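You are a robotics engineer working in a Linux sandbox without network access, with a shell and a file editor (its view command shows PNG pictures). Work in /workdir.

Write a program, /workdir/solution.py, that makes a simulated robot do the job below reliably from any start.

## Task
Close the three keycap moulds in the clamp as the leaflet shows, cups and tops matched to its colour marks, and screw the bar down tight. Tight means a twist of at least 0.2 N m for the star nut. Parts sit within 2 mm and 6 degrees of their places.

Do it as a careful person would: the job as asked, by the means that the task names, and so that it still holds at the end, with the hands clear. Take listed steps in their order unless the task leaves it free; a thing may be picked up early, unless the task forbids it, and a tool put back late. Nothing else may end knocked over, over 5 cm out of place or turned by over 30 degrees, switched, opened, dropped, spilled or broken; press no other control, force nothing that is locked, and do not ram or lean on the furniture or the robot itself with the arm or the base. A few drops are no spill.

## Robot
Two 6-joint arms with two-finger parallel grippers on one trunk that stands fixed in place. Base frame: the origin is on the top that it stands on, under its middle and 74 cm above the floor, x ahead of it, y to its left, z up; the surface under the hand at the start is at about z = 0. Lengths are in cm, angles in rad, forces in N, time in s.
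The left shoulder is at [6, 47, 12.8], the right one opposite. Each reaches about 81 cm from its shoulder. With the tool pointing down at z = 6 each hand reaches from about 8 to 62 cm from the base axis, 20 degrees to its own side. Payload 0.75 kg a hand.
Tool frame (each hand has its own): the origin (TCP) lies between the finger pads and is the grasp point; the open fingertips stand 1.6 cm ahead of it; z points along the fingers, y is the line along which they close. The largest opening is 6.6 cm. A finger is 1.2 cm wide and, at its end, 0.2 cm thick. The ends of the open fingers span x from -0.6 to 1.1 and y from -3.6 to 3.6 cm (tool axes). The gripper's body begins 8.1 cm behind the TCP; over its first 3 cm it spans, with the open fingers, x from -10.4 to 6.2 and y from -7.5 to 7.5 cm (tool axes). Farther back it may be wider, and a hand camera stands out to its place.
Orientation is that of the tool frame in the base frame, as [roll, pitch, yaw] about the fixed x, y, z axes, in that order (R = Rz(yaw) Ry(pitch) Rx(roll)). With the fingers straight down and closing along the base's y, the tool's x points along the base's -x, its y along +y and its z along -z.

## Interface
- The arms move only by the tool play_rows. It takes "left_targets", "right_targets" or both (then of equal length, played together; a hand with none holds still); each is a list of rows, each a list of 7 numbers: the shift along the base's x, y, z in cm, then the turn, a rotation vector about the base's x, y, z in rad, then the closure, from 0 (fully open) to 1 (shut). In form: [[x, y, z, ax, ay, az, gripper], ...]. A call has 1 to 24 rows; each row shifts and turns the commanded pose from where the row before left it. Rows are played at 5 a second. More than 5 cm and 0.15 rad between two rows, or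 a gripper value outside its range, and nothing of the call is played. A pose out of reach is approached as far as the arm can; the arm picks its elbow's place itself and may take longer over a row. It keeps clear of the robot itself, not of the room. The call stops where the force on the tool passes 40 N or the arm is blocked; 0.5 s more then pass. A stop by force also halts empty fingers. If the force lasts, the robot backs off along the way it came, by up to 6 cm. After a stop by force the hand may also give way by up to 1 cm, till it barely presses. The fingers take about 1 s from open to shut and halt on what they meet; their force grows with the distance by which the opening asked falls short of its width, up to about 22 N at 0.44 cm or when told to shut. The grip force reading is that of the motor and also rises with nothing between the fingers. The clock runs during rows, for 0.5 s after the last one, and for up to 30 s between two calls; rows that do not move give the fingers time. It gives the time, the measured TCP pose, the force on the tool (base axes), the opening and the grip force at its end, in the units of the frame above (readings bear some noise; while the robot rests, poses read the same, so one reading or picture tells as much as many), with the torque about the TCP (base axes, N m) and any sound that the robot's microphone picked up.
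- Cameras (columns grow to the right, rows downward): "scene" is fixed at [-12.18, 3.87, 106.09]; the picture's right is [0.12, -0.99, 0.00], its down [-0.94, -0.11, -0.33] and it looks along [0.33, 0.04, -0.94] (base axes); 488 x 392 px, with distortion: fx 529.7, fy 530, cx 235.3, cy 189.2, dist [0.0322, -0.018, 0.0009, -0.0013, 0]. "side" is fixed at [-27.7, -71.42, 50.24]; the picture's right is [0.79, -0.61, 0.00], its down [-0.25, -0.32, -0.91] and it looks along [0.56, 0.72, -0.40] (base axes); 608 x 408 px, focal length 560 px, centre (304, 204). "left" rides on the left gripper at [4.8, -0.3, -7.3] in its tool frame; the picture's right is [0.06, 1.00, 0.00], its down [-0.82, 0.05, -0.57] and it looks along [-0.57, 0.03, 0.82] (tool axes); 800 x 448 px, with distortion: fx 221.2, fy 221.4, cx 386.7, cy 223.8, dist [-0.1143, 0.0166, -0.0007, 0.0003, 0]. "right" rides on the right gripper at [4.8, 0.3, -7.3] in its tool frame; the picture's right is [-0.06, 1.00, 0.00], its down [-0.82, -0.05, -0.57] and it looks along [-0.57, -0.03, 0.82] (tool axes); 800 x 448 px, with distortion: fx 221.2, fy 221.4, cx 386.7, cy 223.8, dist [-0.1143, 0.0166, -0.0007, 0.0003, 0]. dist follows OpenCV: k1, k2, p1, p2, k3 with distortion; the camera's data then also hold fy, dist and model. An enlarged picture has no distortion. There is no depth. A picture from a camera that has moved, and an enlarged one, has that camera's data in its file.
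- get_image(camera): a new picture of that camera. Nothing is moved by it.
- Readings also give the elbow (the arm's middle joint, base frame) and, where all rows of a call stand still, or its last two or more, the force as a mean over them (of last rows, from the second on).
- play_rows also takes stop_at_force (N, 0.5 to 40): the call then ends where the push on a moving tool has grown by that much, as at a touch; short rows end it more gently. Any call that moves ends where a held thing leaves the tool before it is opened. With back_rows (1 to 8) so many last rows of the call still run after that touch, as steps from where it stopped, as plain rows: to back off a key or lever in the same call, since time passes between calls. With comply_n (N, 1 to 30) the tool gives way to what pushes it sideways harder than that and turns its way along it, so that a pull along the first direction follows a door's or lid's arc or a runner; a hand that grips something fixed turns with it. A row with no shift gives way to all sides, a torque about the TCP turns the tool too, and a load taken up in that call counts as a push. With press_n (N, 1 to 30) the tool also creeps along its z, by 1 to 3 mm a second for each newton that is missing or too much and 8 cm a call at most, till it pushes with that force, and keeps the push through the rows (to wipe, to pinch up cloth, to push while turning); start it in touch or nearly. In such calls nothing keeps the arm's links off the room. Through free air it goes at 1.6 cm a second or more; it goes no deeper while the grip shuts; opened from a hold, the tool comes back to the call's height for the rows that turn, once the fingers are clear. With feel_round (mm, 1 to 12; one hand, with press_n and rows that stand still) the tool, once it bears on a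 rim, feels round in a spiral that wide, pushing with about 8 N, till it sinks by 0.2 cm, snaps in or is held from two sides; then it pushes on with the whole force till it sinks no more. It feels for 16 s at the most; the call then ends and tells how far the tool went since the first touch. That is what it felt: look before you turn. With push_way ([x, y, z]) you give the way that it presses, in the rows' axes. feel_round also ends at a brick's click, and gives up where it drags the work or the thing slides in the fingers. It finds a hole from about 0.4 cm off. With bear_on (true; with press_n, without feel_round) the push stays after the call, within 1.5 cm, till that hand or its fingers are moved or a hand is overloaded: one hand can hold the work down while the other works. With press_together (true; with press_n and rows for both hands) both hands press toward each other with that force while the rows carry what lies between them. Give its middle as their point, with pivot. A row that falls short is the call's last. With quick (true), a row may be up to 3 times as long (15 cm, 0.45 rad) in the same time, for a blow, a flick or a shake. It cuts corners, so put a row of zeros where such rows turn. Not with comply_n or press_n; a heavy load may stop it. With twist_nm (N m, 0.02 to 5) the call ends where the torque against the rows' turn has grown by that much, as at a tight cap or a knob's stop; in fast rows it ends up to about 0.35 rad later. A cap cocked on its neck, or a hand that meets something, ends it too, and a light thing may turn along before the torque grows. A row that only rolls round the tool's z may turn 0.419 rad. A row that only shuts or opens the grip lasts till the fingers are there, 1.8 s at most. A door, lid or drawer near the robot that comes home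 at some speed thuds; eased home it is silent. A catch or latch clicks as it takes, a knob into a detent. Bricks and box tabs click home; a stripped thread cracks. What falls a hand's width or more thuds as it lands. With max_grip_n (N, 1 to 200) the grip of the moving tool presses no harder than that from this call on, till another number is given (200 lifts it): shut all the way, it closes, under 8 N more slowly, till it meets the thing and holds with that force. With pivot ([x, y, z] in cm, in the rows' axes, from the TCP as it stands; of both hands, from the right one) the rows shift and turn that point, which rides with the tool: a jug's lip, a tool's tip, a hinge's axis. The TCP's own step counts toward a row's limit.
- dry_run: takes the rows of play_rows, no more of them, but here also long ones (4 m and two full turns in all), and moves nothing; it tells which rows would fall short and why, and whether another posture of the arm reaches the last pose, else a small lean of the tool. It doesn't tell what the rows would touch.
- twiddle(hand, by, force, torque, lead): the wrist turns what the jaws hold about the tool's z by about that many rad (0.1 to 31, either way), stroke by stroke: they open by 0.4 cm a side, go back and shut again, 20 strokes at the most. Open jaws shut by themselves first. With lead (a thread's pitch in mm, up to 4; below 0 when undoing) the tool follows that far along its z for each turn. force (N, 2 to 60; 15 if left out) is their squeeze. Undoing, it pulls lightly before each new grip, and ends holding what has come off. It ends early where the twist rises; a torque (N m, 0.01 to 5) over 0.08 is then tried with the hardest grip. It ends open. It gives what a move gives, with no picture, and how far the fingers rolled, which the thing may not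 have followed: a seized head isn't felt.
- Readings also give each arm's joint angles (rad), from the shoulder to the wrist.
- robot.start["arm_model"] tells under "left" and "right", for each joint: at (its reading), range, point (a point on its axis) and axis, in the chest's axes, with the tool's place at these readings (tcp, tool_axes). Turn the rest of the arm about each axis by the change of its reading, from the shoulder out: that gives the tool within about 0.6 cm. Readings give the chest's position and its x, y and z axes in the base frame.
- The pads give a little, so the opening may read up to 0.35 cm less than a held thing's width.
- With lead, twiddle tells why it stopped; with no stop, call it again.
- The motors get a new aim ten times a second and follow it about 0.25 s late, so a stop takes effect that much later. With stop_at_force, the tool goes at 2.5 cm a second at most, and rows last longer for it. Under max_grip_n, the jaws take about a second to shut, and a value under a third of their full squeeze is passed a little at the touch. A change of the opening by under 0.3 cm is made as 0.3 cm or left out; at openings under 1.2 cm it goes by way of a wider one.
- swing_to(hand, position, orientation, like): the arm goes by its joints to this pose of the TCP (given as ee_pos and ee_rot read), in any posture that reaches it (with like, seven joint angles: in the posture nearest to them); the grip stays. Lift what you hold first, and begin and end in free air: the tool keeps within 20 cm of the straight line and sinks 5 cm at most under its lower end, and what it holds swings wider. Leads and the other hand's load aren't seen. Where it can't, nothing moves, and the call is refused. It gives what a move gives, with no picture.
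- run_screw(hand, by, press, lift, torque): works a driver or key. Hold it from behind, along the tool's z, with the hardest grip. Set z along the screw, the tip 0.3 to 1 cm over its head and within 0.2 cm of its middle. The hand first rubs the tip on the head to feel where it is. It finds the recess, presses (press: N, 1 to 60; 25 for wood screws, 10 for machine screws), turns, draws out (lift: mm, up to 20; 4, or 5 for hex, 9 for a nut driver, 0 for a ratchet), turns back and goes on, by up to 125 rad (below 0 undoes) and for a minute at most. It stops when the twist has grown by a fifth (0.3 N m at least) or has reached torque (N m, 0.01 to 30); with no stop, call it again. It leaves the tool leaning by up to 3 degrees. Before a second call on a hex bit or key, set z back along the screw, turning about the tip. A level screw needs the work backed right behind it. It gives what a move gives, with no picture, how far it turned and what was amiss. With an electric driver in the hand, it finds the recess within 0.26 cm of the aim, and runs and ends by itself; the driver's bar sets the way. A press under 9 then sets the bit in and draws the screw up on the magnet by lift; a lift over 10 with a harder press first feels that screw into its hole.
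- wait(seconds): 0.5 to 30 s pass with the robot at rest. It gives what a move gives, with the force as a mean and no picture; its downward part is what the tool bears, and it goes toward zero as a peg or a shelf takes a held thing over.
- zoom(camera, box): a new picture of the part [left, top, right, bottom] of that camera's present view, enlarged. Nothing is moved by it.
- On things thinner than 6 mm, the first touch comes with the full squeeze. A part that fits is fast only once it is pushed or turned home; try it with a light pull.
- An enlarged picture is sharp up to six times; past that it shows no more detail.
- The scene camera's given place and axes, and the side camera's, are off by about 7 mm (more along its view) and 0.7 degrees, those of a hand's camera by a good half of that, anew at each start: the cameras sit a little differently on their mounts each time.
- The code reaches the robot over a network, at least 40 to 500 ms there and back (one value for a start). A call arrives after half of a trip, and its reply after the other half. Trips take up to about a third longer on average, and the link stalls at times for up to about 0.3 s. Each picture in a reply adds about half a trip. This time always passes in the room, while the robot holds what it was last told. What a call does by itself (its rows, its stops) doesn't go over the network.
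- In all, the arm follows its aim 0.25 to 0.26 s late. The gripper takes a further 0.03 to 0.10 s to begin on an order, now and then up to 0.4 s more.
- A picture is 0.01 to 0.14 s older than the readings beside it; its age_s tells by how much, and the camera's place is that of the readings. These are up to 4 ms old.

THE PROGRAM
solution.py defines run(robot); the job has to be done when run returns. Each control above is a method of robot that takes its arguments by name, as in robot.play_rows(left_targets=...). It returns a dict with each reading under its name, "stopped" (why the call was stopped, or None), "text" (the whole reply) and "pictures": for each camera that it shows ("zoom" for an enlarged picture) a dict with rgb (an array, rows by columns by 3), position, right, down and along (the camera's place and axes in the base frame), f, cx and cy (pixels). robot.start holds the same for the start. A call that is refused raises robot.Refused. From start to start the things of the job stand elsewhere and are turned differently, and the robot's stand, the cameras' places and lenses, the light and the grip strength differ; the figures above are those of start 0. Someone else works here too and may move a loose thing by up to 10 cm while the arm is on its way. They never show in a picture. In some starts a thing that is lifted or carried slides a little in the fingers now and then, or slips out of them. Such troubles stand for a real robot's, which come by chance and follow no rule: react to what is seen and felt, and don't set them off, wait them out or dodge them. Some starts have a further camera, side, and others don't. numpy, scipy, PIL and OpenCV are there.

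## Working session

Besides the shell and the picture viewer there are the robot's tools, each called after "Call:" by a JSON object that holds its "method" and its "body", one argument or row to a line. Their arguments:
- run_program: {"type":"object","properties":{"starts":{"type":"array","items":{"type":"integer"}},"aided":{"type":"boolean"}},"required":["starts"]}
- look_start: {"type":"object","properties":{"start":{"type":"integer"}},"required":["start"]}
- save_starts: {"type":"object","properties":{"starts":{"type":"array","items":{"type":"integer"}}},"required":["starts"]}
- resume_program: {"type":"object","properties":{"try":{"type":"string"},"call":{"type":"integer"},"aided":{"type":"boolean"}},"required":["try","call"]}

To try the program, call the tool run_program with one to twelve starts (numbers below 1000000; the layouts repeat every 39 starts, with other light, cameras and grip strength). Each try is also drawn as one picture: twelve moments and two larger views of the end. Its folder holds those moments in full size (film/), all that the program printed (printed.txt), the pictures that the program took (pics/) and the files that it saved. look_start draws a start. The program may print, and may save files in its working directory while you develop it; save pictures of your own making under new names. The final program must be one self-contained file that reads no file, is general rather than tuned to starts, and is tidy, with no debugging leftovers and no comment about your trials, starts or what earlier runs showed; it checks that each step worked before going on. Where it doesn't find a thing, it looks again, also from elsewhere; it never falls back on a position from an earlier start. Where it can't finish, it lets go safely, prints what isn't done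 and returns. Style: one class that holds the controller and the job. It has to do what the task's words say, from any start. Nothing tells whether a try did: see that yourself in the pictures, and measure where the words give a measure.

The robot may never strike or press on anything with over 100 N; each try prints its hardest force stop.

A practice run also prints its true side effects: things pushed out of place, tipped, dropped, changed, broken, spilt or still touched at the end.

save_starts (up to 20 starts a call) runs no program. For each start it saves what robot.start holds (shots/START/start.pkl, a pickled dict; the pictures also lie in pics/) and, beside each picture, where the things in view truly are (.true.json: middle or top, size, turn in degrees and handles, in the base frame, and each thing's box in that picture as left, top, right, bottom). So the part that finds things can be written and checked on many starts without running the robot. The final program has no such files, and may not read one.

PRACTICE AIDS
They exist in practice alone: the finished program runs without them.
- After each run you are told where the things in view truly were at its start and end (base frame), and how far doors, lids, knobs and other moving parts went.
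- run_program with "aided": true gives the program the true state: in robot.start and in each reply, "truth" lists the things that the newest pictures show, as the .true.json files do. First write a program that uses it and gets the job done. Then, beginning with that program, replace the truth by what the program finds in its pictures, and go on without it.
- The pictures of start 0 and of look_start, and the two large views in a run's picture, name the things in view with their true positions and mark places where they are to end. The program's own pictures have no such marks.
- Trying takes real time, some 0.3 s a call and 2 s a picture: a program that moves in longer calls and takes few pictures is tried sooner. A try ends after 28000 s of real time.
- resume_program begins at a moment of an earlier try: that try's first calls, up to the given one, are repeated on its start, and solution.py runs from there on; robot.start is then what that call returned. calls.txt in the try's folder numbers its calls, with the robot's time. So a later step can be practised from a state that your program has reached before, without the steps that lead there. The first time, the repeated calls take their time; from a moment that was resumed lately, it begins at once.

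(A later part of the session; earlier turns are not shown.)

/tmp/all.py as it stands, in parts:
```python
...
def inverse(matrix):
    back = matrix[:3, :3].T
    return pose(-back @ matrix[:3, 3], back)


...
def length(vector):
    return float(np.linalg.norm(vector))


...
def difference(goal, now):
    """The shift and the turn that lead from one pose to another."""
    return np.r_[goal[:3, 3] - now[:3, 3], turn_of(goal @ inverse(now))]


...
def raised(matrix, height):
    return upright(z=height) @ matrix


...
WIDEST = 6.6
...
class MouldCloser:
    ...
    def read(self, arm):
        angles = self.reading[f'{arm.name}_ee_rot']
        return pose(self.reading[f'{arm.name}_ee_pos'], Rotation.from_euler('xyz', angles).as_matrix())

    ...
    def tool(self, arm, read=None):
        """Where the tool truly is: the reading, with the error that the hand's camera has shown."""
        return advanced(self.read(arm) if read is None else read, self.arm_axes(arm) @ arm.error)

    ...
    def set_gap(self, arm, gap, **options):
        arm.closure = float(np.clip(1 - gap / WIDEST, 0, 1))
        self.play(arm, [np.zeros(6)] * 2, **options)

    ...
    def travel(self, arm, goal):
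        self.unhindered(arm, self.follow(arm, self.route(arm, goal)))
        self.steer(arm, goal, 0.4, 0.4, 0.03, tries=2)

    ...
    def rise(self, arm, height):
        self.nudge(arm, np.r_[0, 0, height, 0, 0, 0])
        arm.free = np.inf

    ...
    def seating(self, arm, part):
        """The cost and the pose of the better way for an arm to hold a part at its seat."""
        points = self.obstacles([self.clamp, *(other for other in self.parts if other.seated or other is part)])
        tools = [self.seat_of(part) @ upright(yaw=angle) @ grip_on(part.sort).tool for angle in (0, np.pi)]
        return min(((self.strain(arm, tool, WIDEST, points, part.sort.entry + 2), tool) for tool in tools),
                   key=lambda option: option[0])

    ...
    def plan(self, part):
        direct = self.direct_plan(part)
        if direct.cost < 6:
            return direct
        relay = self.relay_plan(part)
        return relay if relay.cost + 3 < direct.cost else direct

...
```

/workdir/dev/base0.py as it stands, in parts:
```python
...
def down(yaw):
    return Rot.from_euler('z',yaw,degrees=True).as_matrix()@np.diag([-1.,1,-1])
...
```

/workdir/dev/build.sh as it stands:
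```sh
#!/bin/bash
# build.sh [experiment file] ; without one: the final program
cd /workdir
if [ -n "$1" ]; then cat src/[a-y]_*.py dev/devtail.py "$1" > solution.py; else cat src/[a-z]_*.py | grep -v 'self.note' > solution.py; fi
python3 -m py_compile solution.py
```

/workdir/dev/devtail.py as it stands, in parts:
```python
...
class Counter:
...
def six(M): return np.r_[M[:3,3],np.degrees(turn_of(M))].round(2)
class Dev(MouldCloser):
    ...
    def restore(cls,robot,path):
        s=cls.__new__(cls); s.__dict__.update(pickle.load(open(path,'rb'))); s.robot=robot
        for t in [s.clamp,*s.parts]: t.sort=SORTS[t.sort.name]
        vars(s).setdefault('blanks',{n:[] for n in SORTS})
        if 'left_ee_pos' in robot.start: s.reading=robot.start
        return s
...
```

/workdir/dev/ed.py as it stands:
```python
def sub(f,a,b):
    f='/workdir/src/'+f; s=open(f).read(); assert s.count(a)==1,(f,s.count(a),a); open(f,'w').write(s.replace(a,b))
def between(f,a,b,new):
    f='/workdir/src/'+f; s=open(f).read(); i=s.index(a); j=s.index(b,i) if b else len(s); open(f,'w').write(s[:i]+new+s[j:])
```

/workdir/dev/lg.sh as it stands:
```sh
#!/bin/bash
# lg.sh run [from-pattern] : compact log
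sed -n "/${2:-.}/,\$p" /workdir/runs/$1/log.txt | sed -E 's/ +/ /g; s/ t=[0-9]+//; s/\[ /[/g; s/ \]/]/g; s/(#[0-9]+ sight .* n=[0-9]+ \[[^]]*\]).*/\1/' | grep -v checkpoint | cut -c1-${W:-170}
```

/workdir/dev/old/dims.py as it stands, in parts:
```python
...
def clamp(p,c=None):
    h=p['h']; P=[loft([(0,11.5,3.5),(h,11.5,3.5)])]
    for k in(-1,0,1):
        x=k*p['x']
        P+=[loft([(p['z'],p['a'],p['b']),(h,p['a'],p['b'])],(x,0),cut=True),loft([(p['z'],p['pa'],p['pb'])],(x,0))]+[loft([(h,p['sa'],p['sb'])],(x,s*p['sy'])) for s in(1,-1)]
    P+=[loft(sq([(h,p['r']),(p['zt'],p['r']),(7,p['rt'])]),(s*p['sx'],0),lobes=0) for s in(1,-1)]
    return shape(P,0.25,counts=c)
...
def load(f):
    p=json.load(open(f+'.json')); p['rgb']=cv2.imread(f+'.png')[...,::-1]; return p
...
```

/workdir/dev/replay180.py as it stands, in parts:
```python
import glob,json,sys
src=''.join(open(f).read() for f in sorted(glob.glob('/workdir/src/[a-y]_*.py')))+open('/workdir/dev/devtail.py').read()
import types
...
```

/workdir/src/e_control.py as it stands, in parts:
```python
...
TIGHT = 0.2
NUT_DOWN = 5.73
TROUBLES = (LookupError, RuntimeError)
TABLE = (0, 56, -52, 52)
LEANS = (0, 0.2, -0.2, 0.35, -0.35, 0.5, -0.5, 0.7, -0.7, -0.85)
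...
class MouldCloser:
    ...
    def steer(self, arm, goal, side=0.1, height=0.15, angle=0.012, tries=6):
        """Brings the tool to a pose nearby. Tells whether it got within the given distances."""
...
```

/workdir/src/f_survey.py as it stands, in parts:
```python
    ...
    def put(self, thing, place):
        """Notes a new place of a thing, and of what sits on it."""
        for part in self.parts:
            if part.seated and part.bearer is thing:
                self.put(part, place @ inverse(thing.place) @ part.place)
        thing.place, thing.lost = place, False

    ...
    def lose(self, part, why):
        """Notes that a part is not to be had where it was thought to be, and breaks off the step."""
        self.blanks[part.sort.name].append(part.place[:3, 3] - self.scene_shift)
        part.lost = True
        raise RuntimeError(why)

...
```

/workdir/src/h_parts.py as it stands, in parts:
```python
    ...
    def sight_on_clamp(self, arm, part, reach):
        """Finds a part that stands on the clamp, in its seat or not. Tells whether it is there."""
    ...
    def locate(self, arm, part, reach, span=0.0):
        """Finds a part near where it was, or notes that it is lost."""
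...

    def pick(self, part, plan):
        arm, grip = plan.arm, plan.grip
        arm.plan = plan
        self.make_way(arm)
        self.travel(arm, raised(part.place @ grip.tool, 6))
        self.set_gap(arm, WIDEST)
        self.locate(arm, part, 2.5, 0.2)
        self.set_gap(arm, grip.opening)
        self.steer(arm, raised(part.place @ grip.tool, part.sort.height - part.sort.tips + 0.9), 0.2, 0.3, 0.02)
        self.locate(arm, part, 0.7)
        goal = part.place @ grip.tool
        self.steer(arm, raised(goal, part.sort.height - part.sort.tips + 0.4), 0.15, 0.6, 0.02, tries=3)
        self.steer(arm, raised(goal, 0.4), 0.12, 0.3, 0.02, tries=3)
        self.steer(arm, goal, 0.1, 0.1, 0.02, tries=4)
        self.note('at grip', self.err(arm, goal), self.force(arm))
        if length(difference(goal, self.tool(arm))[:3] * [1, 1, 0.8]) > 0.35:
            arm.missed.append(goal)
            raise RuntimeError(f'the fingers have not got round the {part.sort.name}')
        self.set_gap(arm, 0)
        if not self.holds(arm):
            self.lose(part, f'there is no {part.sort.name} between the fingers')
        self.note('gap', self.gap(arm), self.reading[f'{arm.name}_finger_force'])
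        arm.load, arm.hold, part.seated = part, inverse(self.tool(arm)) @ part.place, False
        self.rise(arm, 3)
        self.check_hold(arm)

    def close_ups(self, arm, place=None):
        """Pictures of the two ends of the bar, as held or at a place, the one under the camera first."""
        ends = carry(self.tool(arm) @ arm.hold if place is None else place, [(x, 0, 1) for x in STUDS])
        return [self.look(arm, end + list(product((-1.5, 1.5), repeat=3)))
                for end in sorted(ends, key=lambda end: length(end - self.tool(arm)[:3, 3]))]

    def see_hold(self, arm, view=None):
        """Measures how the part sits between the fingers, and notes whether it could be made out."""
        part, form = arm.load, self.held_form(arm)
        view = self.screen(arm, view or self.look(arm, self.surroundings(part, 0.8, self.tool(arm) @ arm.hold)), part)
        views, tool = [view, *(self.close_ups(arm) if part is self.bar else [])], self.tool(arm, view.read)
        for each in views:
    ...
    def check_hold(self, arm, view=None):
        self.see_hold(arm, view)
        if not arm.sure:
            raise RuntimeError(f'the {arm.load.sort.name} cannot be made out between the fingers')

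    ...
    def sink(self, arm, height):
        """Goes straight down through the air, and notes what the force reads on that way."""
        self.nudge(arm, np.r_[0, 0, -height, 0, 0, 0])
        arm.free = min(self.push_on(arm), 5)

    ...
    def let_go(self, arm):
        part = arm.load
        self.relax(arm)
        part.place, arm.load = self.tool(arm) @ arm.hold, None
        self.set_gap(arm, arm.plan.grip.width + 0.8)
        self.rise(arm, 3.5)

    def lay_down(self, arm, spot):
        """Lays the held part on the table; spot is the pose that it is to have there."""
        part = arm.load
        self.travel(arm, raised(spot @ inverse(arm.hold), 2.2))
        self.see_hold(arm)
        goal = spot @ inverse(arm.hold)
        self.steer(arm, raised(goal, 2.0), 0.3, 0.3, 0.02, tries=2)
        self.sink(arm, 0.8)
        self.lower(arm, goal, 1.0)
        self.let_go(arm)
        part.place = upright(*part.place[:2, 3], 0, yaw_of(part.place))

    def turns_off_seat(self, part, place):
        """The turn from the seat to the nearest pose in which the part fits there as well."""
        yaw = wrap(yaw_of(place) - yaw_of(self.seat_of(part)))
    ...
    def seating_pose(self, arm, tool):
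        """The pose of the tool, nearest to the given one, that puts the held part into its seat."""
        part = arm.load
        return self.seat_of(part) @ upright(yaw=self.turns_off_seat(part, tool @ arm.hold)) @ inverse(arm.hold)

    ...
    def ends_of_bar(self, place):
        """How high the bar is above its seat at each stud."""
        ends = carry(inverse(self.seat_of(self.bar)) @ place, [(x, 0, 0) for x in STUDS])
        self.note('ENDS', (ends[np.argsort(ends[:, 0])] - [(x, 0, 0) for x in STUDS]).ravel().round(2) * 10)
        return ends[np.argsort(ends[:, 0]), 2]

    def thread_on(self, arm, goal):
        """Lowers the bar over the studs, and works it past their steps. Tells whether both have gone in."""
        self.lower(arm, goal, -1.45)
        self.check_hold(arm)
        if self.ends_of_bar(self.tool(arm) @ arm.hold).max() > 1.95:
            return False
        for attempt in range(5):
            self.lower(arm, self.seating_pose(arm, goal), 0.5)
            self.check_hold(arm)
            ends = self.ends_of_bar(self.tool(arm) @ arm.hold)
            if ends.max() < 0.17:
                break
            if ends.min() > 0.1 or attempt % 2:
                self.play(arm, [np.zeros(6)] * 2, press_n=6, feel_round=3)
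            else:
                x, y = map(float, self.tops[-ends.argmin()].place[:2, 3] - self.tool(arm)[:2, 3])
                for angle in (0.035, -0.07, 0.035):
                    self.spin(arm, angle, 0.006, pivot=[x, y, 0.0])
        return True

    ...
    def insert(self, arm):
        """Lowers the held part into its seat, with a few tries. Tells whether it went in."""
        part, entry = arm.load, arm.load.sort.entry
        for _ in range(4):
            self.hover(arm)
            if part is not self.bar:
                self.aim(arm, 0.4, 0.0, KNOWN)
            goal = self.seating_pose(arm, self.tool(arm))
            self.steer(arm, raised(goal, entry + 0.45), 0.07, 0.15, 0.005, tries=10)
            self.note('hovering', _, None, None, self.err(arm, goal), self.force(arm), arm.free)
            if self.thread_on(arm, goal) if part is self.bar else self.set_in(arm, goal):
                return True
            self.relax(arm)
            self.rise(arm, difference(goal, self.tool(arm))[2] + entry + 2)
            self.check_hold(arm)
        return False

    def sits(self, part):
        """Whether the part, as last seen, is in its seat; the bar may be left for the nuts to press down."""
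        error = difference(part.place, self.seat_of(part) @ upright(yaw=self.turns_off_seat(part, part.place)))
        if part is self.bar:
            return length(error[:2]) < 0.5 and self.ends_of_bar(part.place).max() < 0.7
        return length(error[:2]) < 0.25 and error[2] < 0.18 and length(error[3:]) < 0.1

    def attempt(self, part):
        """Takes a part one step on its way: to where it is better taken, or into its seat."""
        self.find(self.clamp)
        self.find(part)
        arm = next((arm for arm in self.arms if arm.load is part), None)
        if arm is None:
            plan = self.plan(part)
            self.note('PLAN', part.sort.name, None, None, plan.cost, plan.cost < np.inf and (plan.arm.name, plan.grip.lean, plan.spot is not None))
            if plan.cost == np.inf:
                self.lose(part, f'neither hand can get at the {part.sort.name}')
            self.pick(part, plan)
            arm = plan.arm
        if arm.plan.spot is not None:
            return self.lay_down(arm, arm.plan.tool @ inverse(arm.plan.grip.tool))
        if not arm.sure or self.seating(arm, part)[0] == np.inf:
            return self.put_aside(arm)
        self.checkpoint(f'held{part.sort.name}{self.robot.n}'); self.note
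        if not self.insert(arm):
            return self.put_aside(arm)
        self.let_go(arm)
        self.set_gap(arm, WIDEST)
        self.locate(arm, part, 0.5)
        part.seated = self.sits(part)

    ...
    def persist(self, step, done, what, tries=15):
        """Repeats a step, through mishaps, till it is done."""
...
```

```bash
cd /workdir && cat > /tmp/e.py <<'E'
import sys; sys.path.insert(0,'/workdir/dev')
from ed import sub
sub('h_parts.py','''        arm.load, arm.hold, part.seated = part, inverse(self.tool(arm)) @ part.place, False
        self.rise(arm, 3)
        self.check_hold(arm)
''','''        arm.load, arm.hold, part.seated = part, inverse(self.tool(arm)) @ part.place, False
        self.lift(arm, 3)

    def lift(self, arm, height):
        """Lifts the held part straight up; a bar that hangs over the clamp, till both its ends are off the studs."""
        for _ in range(4):
            self.rise(arm, height)
            self.check_hold(arm)
            place = self.tool(arm) @ arm.hold
            if arm.load is not self.bar or length((place - self.clamp.place)[:2, 3]) > 2.5:
                return
            height = self.bar.sort.entry + 1.2 - self.ends_of_bar(place).min()
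            if height < 0.7:
                return
''')
sub('h_parts.py','''            self.rise(arm, difference(goal, self.tool(arm))[2] + entry + 2)
            self.check_hold(arm)
''','''            self.lift(arm, difference(goal, self.tool(arm))[2] + entry + 2)
''')
sub('h_parts.py','''    def attempt(self, part):
''','''    def inspect(self, arm, part):
        """Notes whether a part that was let go is in its seat; in doubt, after further looks from other heights."""
        self.set_gap(arm, WIDEST)
        seen = self.sight_on_clamp(arm, part, 0.5)
        for height in (5.5, 3.0):
            if not (seen and self.sits(part)):
                self.travel(arm, raised(self.seating(arm, part)[1], height))
                seen |= self.sight_on_clamp(arm, part, 0.7)
        if not seen:
            self.lose(part, f'the {part.sort.name} is not where it was put')
        part.seated = self.sits(part)

    def attempt(self, part):
''')
sub('h_parts.py','''        self.set_gap(arm, WIDEST)
        self.locate(arm, part, 0.5)
        part.seated = self.sits(part)
''','''        self.inspect(arm, part)
''')
E
python3 /tmp/e.py && diff -r src_old7 src | head -70
cat > dev/x41.py <<'E'
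def run(robot):
    s=Dev.restore(Counter(robot),'/workdir/runs/082_start180/ck_heldbar589.pkl')
    arm=s.arms[1]
    bar,clamp,arm.error=pickle.load(open('/workdir/dev/rel180.pkl','rb'))
    s.put(s.clamp,clamp); s.bar.place=bar; arm.load=None; arm.closure=0.0; arm.lag=np.zeros(6); arm.free=np.inf
    arm.axis=s.read(arm)[:3,2]
    sits=s.sits; n=[0]
    def doubt(part):
        r=sits(part); n[0]+=1; print('sits',r); return r and n[0]>2
    s.sits=doubt
    s.inspect(arm,s.bar); print('seated',s.bar.seated)
    del s.sits
    for k in range(3):
        s.bar.seated=False
        s.persist(lambda: s.attempt(s.bar), lambda: s.bar.seated, 'bar', 3)
        print('again seated', six(s.clamp.place))
E
cp /tmp/w/rel.pkl dev/rel180.pkl; dev/build.sh dev/x41.py
```

```text
diff -r src_old7/h_parts.py src/h_parts.py
61,62c61,73
<         self.rise(arm, 3)
<         self.check_hold(arm)
---
>         self.lift(arm, 3)
> 
>     def lift(self, arm, height):
>         """Lifts the held part straight up; a bar that hangs over the clamp, till both its ends are off the studs."""
>         for _ in range(4):
>             self.rise(arm, height)
>             self.check_hold(arm)
>             place = self.tool(arm) @ arm.hold
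>             if arm.load is not self.bar or length((place - self.clamp.place)[:2, 3]) > 2.5:
>                 return
>             height = self.bar.sort.entry + 1.2 - self.ends_of_bar(place).min()
>             if height < 0.7:
>                 return
238,239c249
<             self.rise(arm, difference(goal, self.tool(arm))[2] + entry + 2)
<             self.check_hold(arm)
---
>             self.lift(arm, difference(goal, self.tool(arm))[2] + entry + 2)
248a259,270
>     def inspect(self, arm, part):
>         """Notes whether a part that was let go is in its seat; in doubt, after further looks from other heights."""
>         self.set_gap(arm, WIDEST)
>         seen = self.sight_on_clamp(arm, part, 0.5)
>         for height in (5.5, 3.0):
>             if not (seen and self.sits(part)):
>                 self.travel(arm, raised(self.seating(arm, part)[1], height))
>                 seen |= self.sight_on_clamp(arm, part, 0.7)
>         if not seen:
>             self.lose(part, f'the {part.sort.name} is not where it was put')
>         part.seated = self.sits(part)
> 
269,271c291
<         self.set_gap(arm, WIDEST)
<         self.locate(arm, part, 0.5)
<         part.seated = self.sits(part)
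---
>         self.inspect(arm, part)
```

Call:
{"method": "resume_program", "body": {
  "try": "081_start180",
  "call": 641
}}

```text
start 180: the program crashed; ended at 1282 s after 178 calls; force stops 0; side effects: none; picture: runs/083_start180/film.png
truly, at the start (base frame, cm): mould clamp middle [26.6, 1.6, 3.5], turned -95.0 degrees; mould cup middle [8.1, -9.9, 1.4], turned 27.0 degrees; mould cup middle [28.5, 33.5, 1.4], turned -159.0 degrees; mould cup middle [9.1, 1.9, 1.4], turned -170.0 degrees; stem core middle [37.9, 1.5, 1.2], turned -16.0 degrees; stem core middle [18.3, 11.5, 1.2], turned -50.0 degrees; stem core middle [9.5, -24.4, 1.2], turned -27.0 degrees; mould top middle [20.6, 21.1, 0.8], turned -8.0 degrees; mould top middle [46.5, -14.4, 0.8], turned -111.0 degrees; mould top middle [11.0, -32.6, 0.8], turned -114.0 degrees; pressure bar middle [39.7, -29.7, 0.5], turned 148.0 degrees; star nut middle [37.6, 24.8, 0.7], turned -38.0 degrees; star nut middle [15.1, -0.3, 0.7], turned -67.0 degrees; volume knob middle [34.2, 45.1, 0.8], turned -90.0 degrees; pad keycap middle [34.2, 49.9, 0.6], turned -93.0 degrees; pad keycap middle [34.2, 54.7, 0.6], turned -87.0 degrees
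truly, at the end (base frame, cm): mould clamp middle [29.2, -0.3, 3.5], turned -79.0 degrees; mould cup middle [29.1, -0.3, 2.2], turned 101.0 degrees; mould cup middle [30.4, -6.1, 2.2], turned -79.0 degrees; mould cup middle [28.0, 5.6, 2.2], turned 101.0 degrees; stem core middle [28.0, 5.6, 3.1], turned 102.0 degrees; stem core middle [29.1, -0.2, 3.1], turned -79.0 degrees; stem core middle [30.4, -6.1, 3.1], turned 11.0 degrees; mould top middle [30.4, -6.1, 3.8], turned 102.0 degrees; mould top middle [28.0, 5.6, 3.8], turned 102.0 degrees; mould top middle [29.1, -0.3, 3.8], turned -79.0 degrees; pressure bar middle [27.3, -0.6, 5.1], turned -90.0 degrees; star nut middle [37.6, 24.8, 0.7], turned -38.0 degrees; star nut middle [15.1, -0.3, 0.7], turned -67.0 degrees; pad switch middle [19.8, 54.7, 0.8], turned -91.0 degrees; pad switch middle [19.8, 59.5, 0.8], turned -96.0 degrees; pad switch middle [24.6, 54.7, 0.8], turned -84.0 degrees
sits True
sits True
sits True
seated True
Trying again: the bar is not in the right hand.
Trying again: the bar is not where it was.
Traceback (most recent call last):
  File "solution.py", line 1827, in run
    s.persist(lambda: s.attempt(s.bar), lambda: s.bar.seated, 'bar', 3)
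    ~~~~~~~~~^^^^^^^^^^^^^^^^^^^^^^^^^^^^^^^^^^^^^^^^^^^^^^^^^^^^^^^^^^
  File "solution.py", line 1577, in persist
    step()
    ~~~~^^
  File "solution.py", line 1827, in <lambda>
    s.persist(lambda: s.attempt(s.bar), lambda: s.bar.seated, 'bar', 3)
                      ~~~~~~~~~^^^^^^^
  File "solution.py", line 1534, in attempt
    self.find(part)
    ~~~~~~~~~^^^^^^
  File "solution.py", line 1141, in find
    raise LookupError(f'a {thing.sort.name} is nowhere to be seen')
LookupError: a bar is nowhere to be seen
```

```bash
cd /workdir && cp final_v4.py solution.py; R=$(ls runs | tail -1); echo $R; W=150 dev/lg.sh $R | grep -v "lower\|studs" | head -100
```

```text
083_start180
[2] #122 sight clamp [26.66 1.56 -0.02 -0.26 -0.27 85.22] q=0.75 n=708 [0.12 0.12 0.24 0.12 0.17 0.08]
[2] #123 on clamp bar [26.68 1.51 4.6 0.28 -0.1 -94.65] q=0.89 n=248 [0.38 0.1 0.42 0.32 2.77 0.09] REL [0.04 0.08 -0.01 0.23 0.12 0.13]
[2] ENDS [-0.4 -1. -0.3 -0.4 -0.6 0.2]
[5] #124 sight clamp [26.5 1.59 0.04 0.25 0.23 85.23] q=0.76 n=753 [0.15 0.19 0.37 0.22 0.26 0.09]
[5] #125 on clamp bar [26.65 1.53 4.67 -0.93 0.25 -94.84] q=0.90 n=243 [0.42 0.26 0.87 0.62 2.76 0.11] REL [0.05 0.09 0.07 -0.72 -0.46 -0.06]
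[5] ENDS [-0.5 -0.8 1.5 -0.5 -1. -0.1]
[7] #126 sight clamp [26.58 1.52 -0.1 0.1 0.27 85.2] q=0.74 n=699 [0.14 0.18 0.33 0.21 0.24 0.09]
[7] #127 on clamp bar [26.7 1.5 4.68 -0.66 -0.06 -94.83] q=0.89 n=242 [0.39 0.25 0.67 0.5 2.62 0.11] REL [0.04 0.08 0.08 -0.36 -0.47 -0.03]
[7] ENDS [-0.4 -0.8 1.6 -0.4 -0.8 -0.]
[7] PLAN bar 1.042630634988824 ('right', 0, False)
[11] #128 sight clamp [26.55 1.59 0.08 0.09 -0.06 85.23] q=0.76 n=759 [0.16 0.2 0.41 0.25 0.28 0.1]
[11] #129 on clamp bar [26.62 1.52 4.7 -1.03 0.32 -94.84] q=0.91 n=242 [0.45 0.29 0.97 0.68 2.98 0.12] REL [0.05 0.07 0.1 -0.83 -0.48 -0.07]
[15] #130 sight clamp [26.61 1.55 0. 0.02 0.2 85.26] q=0.72 n=672 [0.15 0.19 0.31 0.21 0.23 0.09]
[15] #131 on clamp bar [26.7 1.52 4.67 -0.37 -0.09 -94.75] q=0.91 n=240 [0.37 0.25 0.58 0.45 2.53 0.1] REL [0.05 0.07 0.07 -0.17 -0.3 -0.01]
[20] at grip [-0.7 -0.6 -0.3 0.3 -0.3 -0.3] [3.8 8.9 -0.7 -0.06 0.09 -0.04]
[21] gap 2.94 26.8
[25] #132 hold bar [26.68 1.58 6.31 -7.41 -6.68 -94.49] q=0.81 n=367 [0.07 0.05 0.16 0.09 0.26 0.05] [2. -0.1 7.7 0. 8.5 0.1]
[25] ENDS [1.5 -0.4 32.5 -1. 0.2 0.8]
[29] #133 hold bar [26.4 0.88 7.76 -14.18 -11.59 -93.6] q=0.77 n=376 [0.06 0.1 0.16 0.09 0.26 0.08] [1.4 0.1 5.2 -0. 5. -0.1]
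[29] ENDS [-2.6 1. 59.7 -10.8 3. 2.7]
[30] stopped stopped in row 4 (right hand): the held thing left the tool; the commanded pose is now the measured one 0.0 [-1.1 -2.1 -0.9 0.08 0.02 -0.
[30] MISHAP the bar is not in the right hand
[47] leaflet [45.02 15.05 0. -0. -0. -91.79]
[94] discovered bar [29.378 43.244] 0.6179840634712951
[94] PLAN bar 2.6360944706929925 ('left', 0, False)
[98] #134 sight bar [26.54 42.94 -1.57 -0.04 0.03 0.63] q=0.53 n=240 [0.79 0.32 1.37 1.65 1.04 0.17]
[98] MISHAP the bar is not where it was
[115] leaflet [45.02 15.05 0. -0. -0. -91.79]
[178] leaflet [45.02 15.05 0. -0. -0. -91.79]
```

```bash
cd /workdir && cp src_old7/h_parts.py src/h_parts.py && cat > /tmp/e.py <<'E'
import sys; sys.path.insert(0,'/workdir/dev')
from ed import sub
sub('h_parts.py','''    def pick(self, part, plan):
''','''    def grasp(self, part, plan):
''')
sub('h_parts.py','''        arm.load, arm.hold, part.seated = part, inverse(self.tool(arm)) @ part.place, False
        self.rise(arm, 3)
        self.check_hold(arm)
''','''        arm.load, arm.hold, part.seated = part, inverse(self.tool(arm)) @ part.place, False
''')
sub('h_parts.py','''            self.rise(arm, difference(goal, self.tool(arm))[2] + entry + 2)
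            self.check_hold(arm)
''','''            self.rise(arm, difference(goal, self.tool(arm))[2] + entry + 2)
            self.check_hold(arm)
            self.steer(arm, raised(self.seating_pose(arm, goal), entry + 2), 0.5, 0.5, 0.04, tries=2)
''')
sub('h_parts.py','''        if self.ends_of_bar(self.tool(arm) @ arm.hold).max() > 1.95:
''','''        if self.ends_of_bar(self.tool(arm) @ arm.hold).max() > BAR_THREADED:
''')
sub('e_control.py','''NUT_DOWN = 5.73
''','''NUT_DOWN = 5.73
BAR_THREADED, BAR_DOWN = 1.95, 0.7
''')
sub('h_parts.py','''    def sits(self, part):
''','''    def sits(self, part, bar_height=BAR_DOWN):
''')
sub('h_parts.py','''            return length(error[:2]) < 0.5 and self.ends_of_bar(part.place).max() < 0.7
''','''            return length(error[:2]) < 0.5 and abs(error[5]) < 0.1 and self.ends_of_bar(part.place).max() < bar_height
''')
sub('h_parts.py','''    def attempt(self, part):
''','''    def leave_in_seat(self, arm):
        """Lets the part go and notes whether it is in its seat; in doubt, after further looks from other heights."""
        part = arm.load
        self.let_go(arm)
        self.set_gap(arm, WIDEST)
        seen = self.sight_on_clamp(arm, part, 0.5)
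        for height in (5.5, 3.0):
            if not (seen and self.sits(part)):
                self.travel(arm, raised(self.seating(arm, part)[1], height))
                seen |= self.sight_on_clamp(arm, part, 0.7)
        if not seen:
            self.lose(part, f'the {part.sort.name} is not where it was put')
        part.seated = self.sits(part)

    def attempt(self, part):
''')
sub('h_parts.py','''            self.pick(part, plan)
            arm = plan.arm
''','''            arm = plan.arm
            self.grasp(part, plan)
            if part is self.bar and self.sits(part, BAR_THREADED):
                # A bar that is on both studs would jam if lifted, so it is only worked further down.
                self.sink(arm, 0)
                self.thread_on(arm, self.seating_pose(arm, self.tool(arm)))
                return self.leave_in_seat(arm)
            self.rise(arm, 3)
            self.check_hold(arm)
''')
sub('h_parts.py','''        self.let_go(arm)
        self.set_gap(arm, WIDEST)
        self.locate(arm, part, 0.5)
        part.seated = self.sits(part)
''','''        self.leave_in_seat(arm)
''')
E
python3 /tmp/e.py && diff -r src_old7 src; grep -n "pick(" src/*.py
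cat > dev/x41.py <<'E'
def run(robot):
    s=Dev.restore(Counter(robot),'/workdir/runs/082_start180/ck_heldbar589.pkl')
    arm=s.arms[1]
    bar,clamp,arm.error=pickle.load(open('/workdir/dev/rel180.pkl','rb'))
    s.put(s.clamp,clamp); s.bar.place=bar; arm.load=None; arm.closure=0.0; arm.lag=np.zeros(6); arm.free=np.inf
    arm.axis=s.read(arm)[:3,2]
    s.set_gap(arm,WIDEST); s.sight_on_clamp(arm,s.bar,0.5)
    sits=s.sits; n=[0]
    def doubt(part,*a):
        r=sits(part,*a); print('sits',a,r)
        if a: return r
        n[0]+=1; return r and n[0]>2
    s.sits=doubt
    for k in range(2):
        s.bar.seated=False
        s.persist(lambda: s.attempt(s.bar), lambda: s.bar.seated, 'bar', 2)
        print('again seated', six(s.clamp.place))
E
dev/build.sh dev/x41.py
```

```text
diff -r src_old7/e_control.py src/e_control.py
8a9
> BAR_THREADED, BAR_DOWN = 1.95, 0.7
diff -r src_old7/h_parts.py src/h_parts.py
38c38
<     def pick(self, part, plan):
---
>     def grasp(self, part, plan):
61,62d60
<         self.rise(arm, 3)
<         self.check_hold(arm)
196c194
<         if self.ends_of_bar(self.tool(arm) @ arm.hold).max() > 1.95:
---
>         if self.ends_of_bar(self.tool(arm) @ arm.hold).max() > BAR_THREADED:
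239a238
>             self.steer(arm, raised(self.seating_pose(arm, goal), entry + 2), 0.5, 0.5, 0.04, tries=2)
242c241
<     def sits(self, part):
---
>     def sits(self, part, bar_height=BAR_DOWN):
246c245
<             return length(error[:2]) < 0.5 and self.ends_of_bar(part.place).max() < 0.7
---
>             return length(error[:2]) < 0.5 and abs(error[5]) < 0.1 and self.ends_of_bar(part.place).max() < bar_height
248a248,261
>     def leave_in_seat(self, arm):
>         """Lets the part go and notes whether it is in its seat; in doubt, after further looks from other heights."""
>         part = arm.load
>         self.let_go(arm)
>         self.set_gap(arm, WIDEST)
>         seen = self.sight_on_clamp(arm, part, 0.5)
>         for height in (5.5, 3.0):
>             if not (seen and self.sits(part)):
>                 self.travel(arm, raised(self.seating(arm, part)[1], height))
>                 seen |= self.sight_on_clamp(arm, part, 0.7)
>         if not seen:
>             self.lose(part, f'the {part.sort.name} is not where it was put')
>         part.seated = self.sits(part)
> 
259d271
<             self.pick(part, plan)
260a273,280
>             self.grasp(part, plan)
>             if part is self.bar and self.sits(part, BAR_THREADED):
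>                 # A bar that is on both studs would jam if lifted, so it is only worked further down.
>                 self.sink(arm, 0)
>                 self.thread_on(arm, self.seating_pose(arm, self.tool(arm)))
>                 return self.leave_in_seat(arm)
>             self.rise(arm, 3)
>             self.check_hold(arm)
268,271c288
<         self.let_go(arm)
<         self.set_gap(arm, WIDEST)
<         self.locate(arm, part, 0.5)
<         part.seated = self.sits(part)
---
>         self.leave_in_seat(arm)
```

Call:
{"method": "resume_program", "body": {
  "try": "081_start180",
  "call": 641
}}

```text
start 180: the program ran to its end; ended at 1108 s after 75 calls; force stops 0; side effects: none; picture: runs/084_start180/film.png
truly, at the start (base frame, cm): mould clamp middle [26.6, 1.6, 3.5], turned -95.0 degrees; mould cup middle [8.1, -9.9, 1.4], turned 27.0 degrees; mould cup middle [28.5, 33.5, 1.4], turned -159.0 degrees; mould cup middle [9.1, 1.9, 1.4], turned -170.0 degrees; stem core middle [37.9, 1.5, 1.2], turned -16.0 degrees; stem core middle [18.3, 11.5, 1.2], turned -50.0 degrees; stem core middle [9.5, -24.4, 1.2], turned -27.0 degrees; mould top middle [20.6, 21.1, 0.8], turned -8.0 degrees; mould top middle [46.5, -14.4, 0.8], turned -111.0 degrees; mould top middle [11.0, -32.6, 0.8], turned -114.0 degrees; pressure bar middle [39.7, -29.7, 0.5], turned 148.0 degrees; star nut middle [37.6, 24.8, 0.7], turned -38.0 degrees; star nut middle [15.1, -0.3, 0.7], turned -67.0 degrees; volume knob middle [34.2, 45.1, 0.8], turned -90.0 degrees; pad keycap middle [34.2, 49.9, 0.6], turned -93.0 degrees; pad keycap middle [34.2, 54.7, 0.6], turned -87.0 degrees
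truly, at the end (base frame, cm): mould clamp middle [26.6, 1.6, 3.5], turned -95.0 degrees; mould cup middle [26.6, 1.7, 2.2], turned 85.0 degrees; mould cup middle [26.1, -4.3, 2.2], turned -95.0 degrees; mould cup middle [27.1, 7.7, 2.2], turned 85.0 degrees; mould top middle [26.1, -4.2, 3.8], turned 85.0 degrees; mould top middle [27.1, 7.7, 3.8], turned 85.0 degrees; mould top middle [26.5, 1.7, 3.8], turned -95.0 degrees; pressure bar middle [26.7, 1.7, 5.1], turned -95.0 degrees; star nut middle [37.6, 24.8, 0.7], turned -38.0 degrees; star nut middle [15.1, -0.3, 0.7], turned -67.0 degrees; pad switch middle [19.8, 54.7, 0.8], turned -91.0 degrees; pad switch middle [24.6, 54.7, 0.8], turned -84.0 degrees; pad switch middle [19.8, 59.5, 0.8], turned -96.0 degrees; pad switch middle [24.6, 59.5, 0.8], turned -89.0 degrees; pad switch middle [19.8, 49.9, 0.8], turned -86.0 degrees; pad switch middle [24.6, 49.9, 0.8], turned -92.0 degrees
sits (1.95,) True
sits () True
sits () True
sits () True
again seated [26.63  1.53 -0.    0.    0.   85.21]
sits (1.95,) True
sits () True
sits () True
sits () True
again seated [26.63  1.58  0.    0.    0.   85.21]
```

```bash
cd /workdir && cp final_v4.py solution.py; R=$(ls runs | tail -1); echo $R; W=150 dev/lg.sh $R | grep -v "sight\|studs" | head -70; echo; grep -h STROKE runs/080_start161/log.txt | sed -E 's/([0-9]\.[0-9]{2})[0-9]+/\1/g'; for d in runs/06[24]_* runs/076_* runs/080_*; do grep -c STROKE $d/log.txt; done | sort -n | tr '\n' ' '
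```

```text
084_start180
[2] #123 on clamp bar [26.68 1.47 4.6 0.37 -0.1 -94.66] q=0.89 n=248 [0.37 0.11 0.42 0.33 2.69 0.09] REL [0.08 0.08 0. 0.28 0.18 0.13]
[2] PLAN bar 1.4808422902910288 ('right', 0, False)
[6] #125 on clamp bar [26.61 1.51 4.7 -0.29 -0.06 -94.86] q=0.91 n=239 [0.53 0.27 0.99 0.75 3.48 0.12] REL [0.16 0.13 0.1 -0.14 -0.23 -0.]
[10] #127 on clamp bar [26.66 1.49 4.71 -0.74 0.26 -94.75] q=0.90 n=235 [0.36 0.25 0.57 0.44 2.52 0.11] REL [0.13 0.11 0.12 -0.62 -0.33 0.02]
[17] at grip [-0.5 -0. 1. 0.4 -0.2 0.2] [-1.2 -5.8 -0.1 -0.03 0.06 0.]
[18] gap 2.94 27.2
[18] ENDS [-1.3 -1.1 1.7 -1.3 -1. 0.6]
[22] #128 hold bar [26.7 1.44 4.65 -0.33 0.74 -94.8] q=0.79 n=382 [0.06 0.11 0.15 0.09 0.27 0.03] [0.5 -0.3 0.7 -0. -0.5 -0.]
[22] ENDS [-1.8 -1.4 0.1 -1.8 -1.3 0.8]
[23] lower [-1.4 1.8 -0.2 -0.1 -0.3 -0.] [-1.3 -2.8 4.6 -0.1 0.25 0.14]
[24] lower [-1.4 1.6 -0.1 -0.1 -0.2 -0.] [-2.7 -7.1 5.3 0.01 0.21 0.12]
[25] lower [-1.3 1.6 -0.1 -0.1 -0.1 0.1] [-3. -8.6 6.5 -0.11 0.22 0.15]
[28] #129 hold bar [26.72 1.36 4.68 0.35 0.66 -94.82] q=0.79 n=375 [0.06 0.09 0.16 0.1 0.27 0.03] [1.1 -0. -0.6 -0. -0.5 -0.]
[28] ENDS [-2.5 -1.5 -0.3 -2.5 -1.5 1.8]
[32] lower [-1.2 1.6 1.1 -0.3 0.2 -0.2] [-2. -5.6 8.5 -0.01 0.06 0.21]
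[35] #130 hold bar [26.72 1.49 4.61 0.6 0.47 -94.85] q=0.77 n=374 [0.07 0.12 0.17 0.11 0.28 0.03] [-0.2 -0.1 -0.7 -0. -0.3 0.2]
[35] ENDS [-1.2 -1.4 -1.2 -1.2 -1.3 1.]
[40] #132 on clamp bar [26.69 1.55 4.65 -0.42 0.26 -94.86] q=0.91 n=236 [0.38 0.3 0.67 0.52 2.57 0.11] REL [0.04 0.07 0.05 -0.42 -0.12 -0.08]
[40] ENDS [-0.4 -0.6 0.8 -0.4 -0.9 0.3]
[42] #134 on clamp bar [26.67 1.57 4.67 -0.86 0.2 -94.86] q=0.91 n=242 [0.43 0.29 0.86 0.61 2.87 0.11] REL [0.03 0.06 0.07 -0.65 -0.44 -0.09]
[42] ENDS [-0.3 -0.4 1.5 -0.3 -0.8 -0.1]
[45] #136 on clamp bar [26.69 1.51 4.68 -0.87 0.37 -94.86] q=0.91 n=240 [0.37 0.25 0.68 0.49 2.56 0.11] REL [0.01 0.06 0.08 -0.77 -0.35 -0.07]
[45] ENDS [-0.1 -0.5 1.4 -0.1 -0.7 0.2]
[45] PLAN bar 1.1451990284008036 ('right', 0, False)
[50] #138 on clamp bar [26.68 1.55 4.67 -0.71 0.23 -94.91] q=0.91 n=243 [0.51 0.26 0.95 0.71 3.35 0.12] REL [0.03 0.06 0.07 -0.58 -0.33 -0.1]
[54] #140 on clamp bar [26.72 1.5 4.65 -0.3 -0.1 -94.82] q=0.91 n=238 [0.34 0.26 0.6 0.45 2.37 0.1] REL [0.01 0.06 0.05 -0.12 -0.26 -0.03]
[59] at grip [0.4 -0.3 0.8 0.2 -0.2 0.3] [-2.5 -5.5 0.5 -0.02 0.08 -0.1]
[60] gap 2.94 27.0
[60] ENDS [-0.1 -0.6 1. -0.1 -0.7 0.]
[64] #141 hold bar [26.72 1.41 4.63 -0.01 0.19 -94.86] q=0.80 n=373 [0.06 0.09 0.15 0.09 0.27 0.03] [1.1 0.1 0.5 -0. -0.3 0.]
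[64] ENDS [-1.3 -0.4 -0. -1.3 -0.6 0.1]
[65] lower [-0.5 1.2 0.2 -0. -0. 0.1] [-3. -7.7 4.1 -0.06 0.17 0.17]
[66] lower [-0.6 1.2 0.3 -0. -0. 0.1] [-3.8 -11.3 5.4 0.02 0.04 0.22]
[67] lower [-0.6 0.9 0.5 -0. -0. 0.1] [-1.6 -6.5 7.3 -0.15 0.14 0.1]
[70] #142 hold bar [26.72 1.4 4.6 0.24 0.2 -94.81] q=0.79 n=373 [0.06 0.11 0.15 0.09 0.27 0.03] [0.6 0.1 -0.3 0. -0.2 -0.1]
[70] ENDS [-1.4 -0.7 -0.6 -1.4 -0.5 0.1]
[75] #144 on clamp bar [26.7 1.63 4.66 -0.53 0.46 -94.82] q=0.92 n=237 [0.35 0.27 0.67 0.49 2.38 0.1] REL [-0.05 0.06 0.06 -0.62 -0.07 -0.04]
[75] ENDS [0.5 -0.6 0.8 0.5 -0.7 0.5]
[75] ENDS [0.5 -0.6 0.8 0.5 -0.7 0.5]
[75] ENDS [0.5 -0.6 0.8 0.5 -0.7 0.5]

[733 t=1052] STROKE -10.2 5.09 -0.05 0.0 5.75 False False
[782 t=1125] STROKE -10.2 5.05 -0.01 0.0 5.61 False False
[834 t=1196] STROKE 10.2 5.11 -0.07 0.0 5.42 False False
[885 t=1274] STROKE -10.2 4.93 0.10 0.0 5.55 False False
[929 t=1342] STROKE -10.2 5.08 -0.04 0.0 5.48 False False
[971 t=1407] STROKE -10.2 3.93 0.38 0.34 5.43 True False
[1026 t=1485] STROKE 10.2 5.23 -0.19 0.0 5.28 False False
[1060 t=1535] STROKE 10.2 1.46 0.33 0.34 5.42 True False
[1086 t=1579] STROKE -10.2 -0.00 0.30 0.24 5.35 False False
[1108 t=1610] STROKE -10.2 0.05 0.30 0.11 5.42 False False
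[1130 t=1641] STROKE -10.2 0.00 0.35 0.16 5.42 False False
[1151 t=1671] STROKE -10.2 0.00 0.35 0.21 5.41 False False
[1170 t=1700] STROKE -10.2 0.00 0.35 0.19 5.36 False False
[1194 t=1733] STROKE -10.2 0.00 0.35 0.23 5.38 False False
[1216 t=1764] STROKE -10.2 0.00 0.35 0.22 5.40 False False
[1240 t=1798] STROKE -10.2 0.00 0.35 0.22 5.33 False False
[1258 t=1825] STROKE -10.2 0.00 0.35 0.29 5.38 False False
[1280 t=1856] STROKE -10.2 0.00 0.35 0.25 5.43 False False
[1300 t=1885] STROKE -10.2 0.00 0.35 0.26 5.38 False False
[1319 t=1912] STROKE -10.2 -0.00 0.36 0.26 5.43 False False
[1333 t=1932] STROKE -10.2 -0.00 0.36 0.22 5.37 False False
[1356 t=1961] STROKE -10.2 -0.00 0.36 0.2 5.41 False False
[1377 t=1990] STROKE -10.2 0.00 0.35 0.31 5.38 True True
[1401 t=2027] STROKE 10.2 0.00 0.29 0.39 5.55 True True
0 7 8 8 9 9 9 9 9 9 9 9 9 10 10 10 10 10 10 10 10 10 10 10 10 10 10 10 10 10 11 11 11 11 11 11 11 11 11 11 12 12 12 12 13 13 15 24 
```

```bash
cd /workdir && dev/build.sh && cp solution.py final_v5.py && wc -l solution.py && awk 'length>120' solution.py | wc -l && awk 'length>120' final_v4.py | wc -l && grep -c "self.note\|checkpoint" solution.py; python3 -m pyflakes solution.py 2>&1 | head; diff final_v4.py solution.py | wc -l
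```

```text
1740 solution.py
5
5
0
python3.13: No module named pyflakes
56
```

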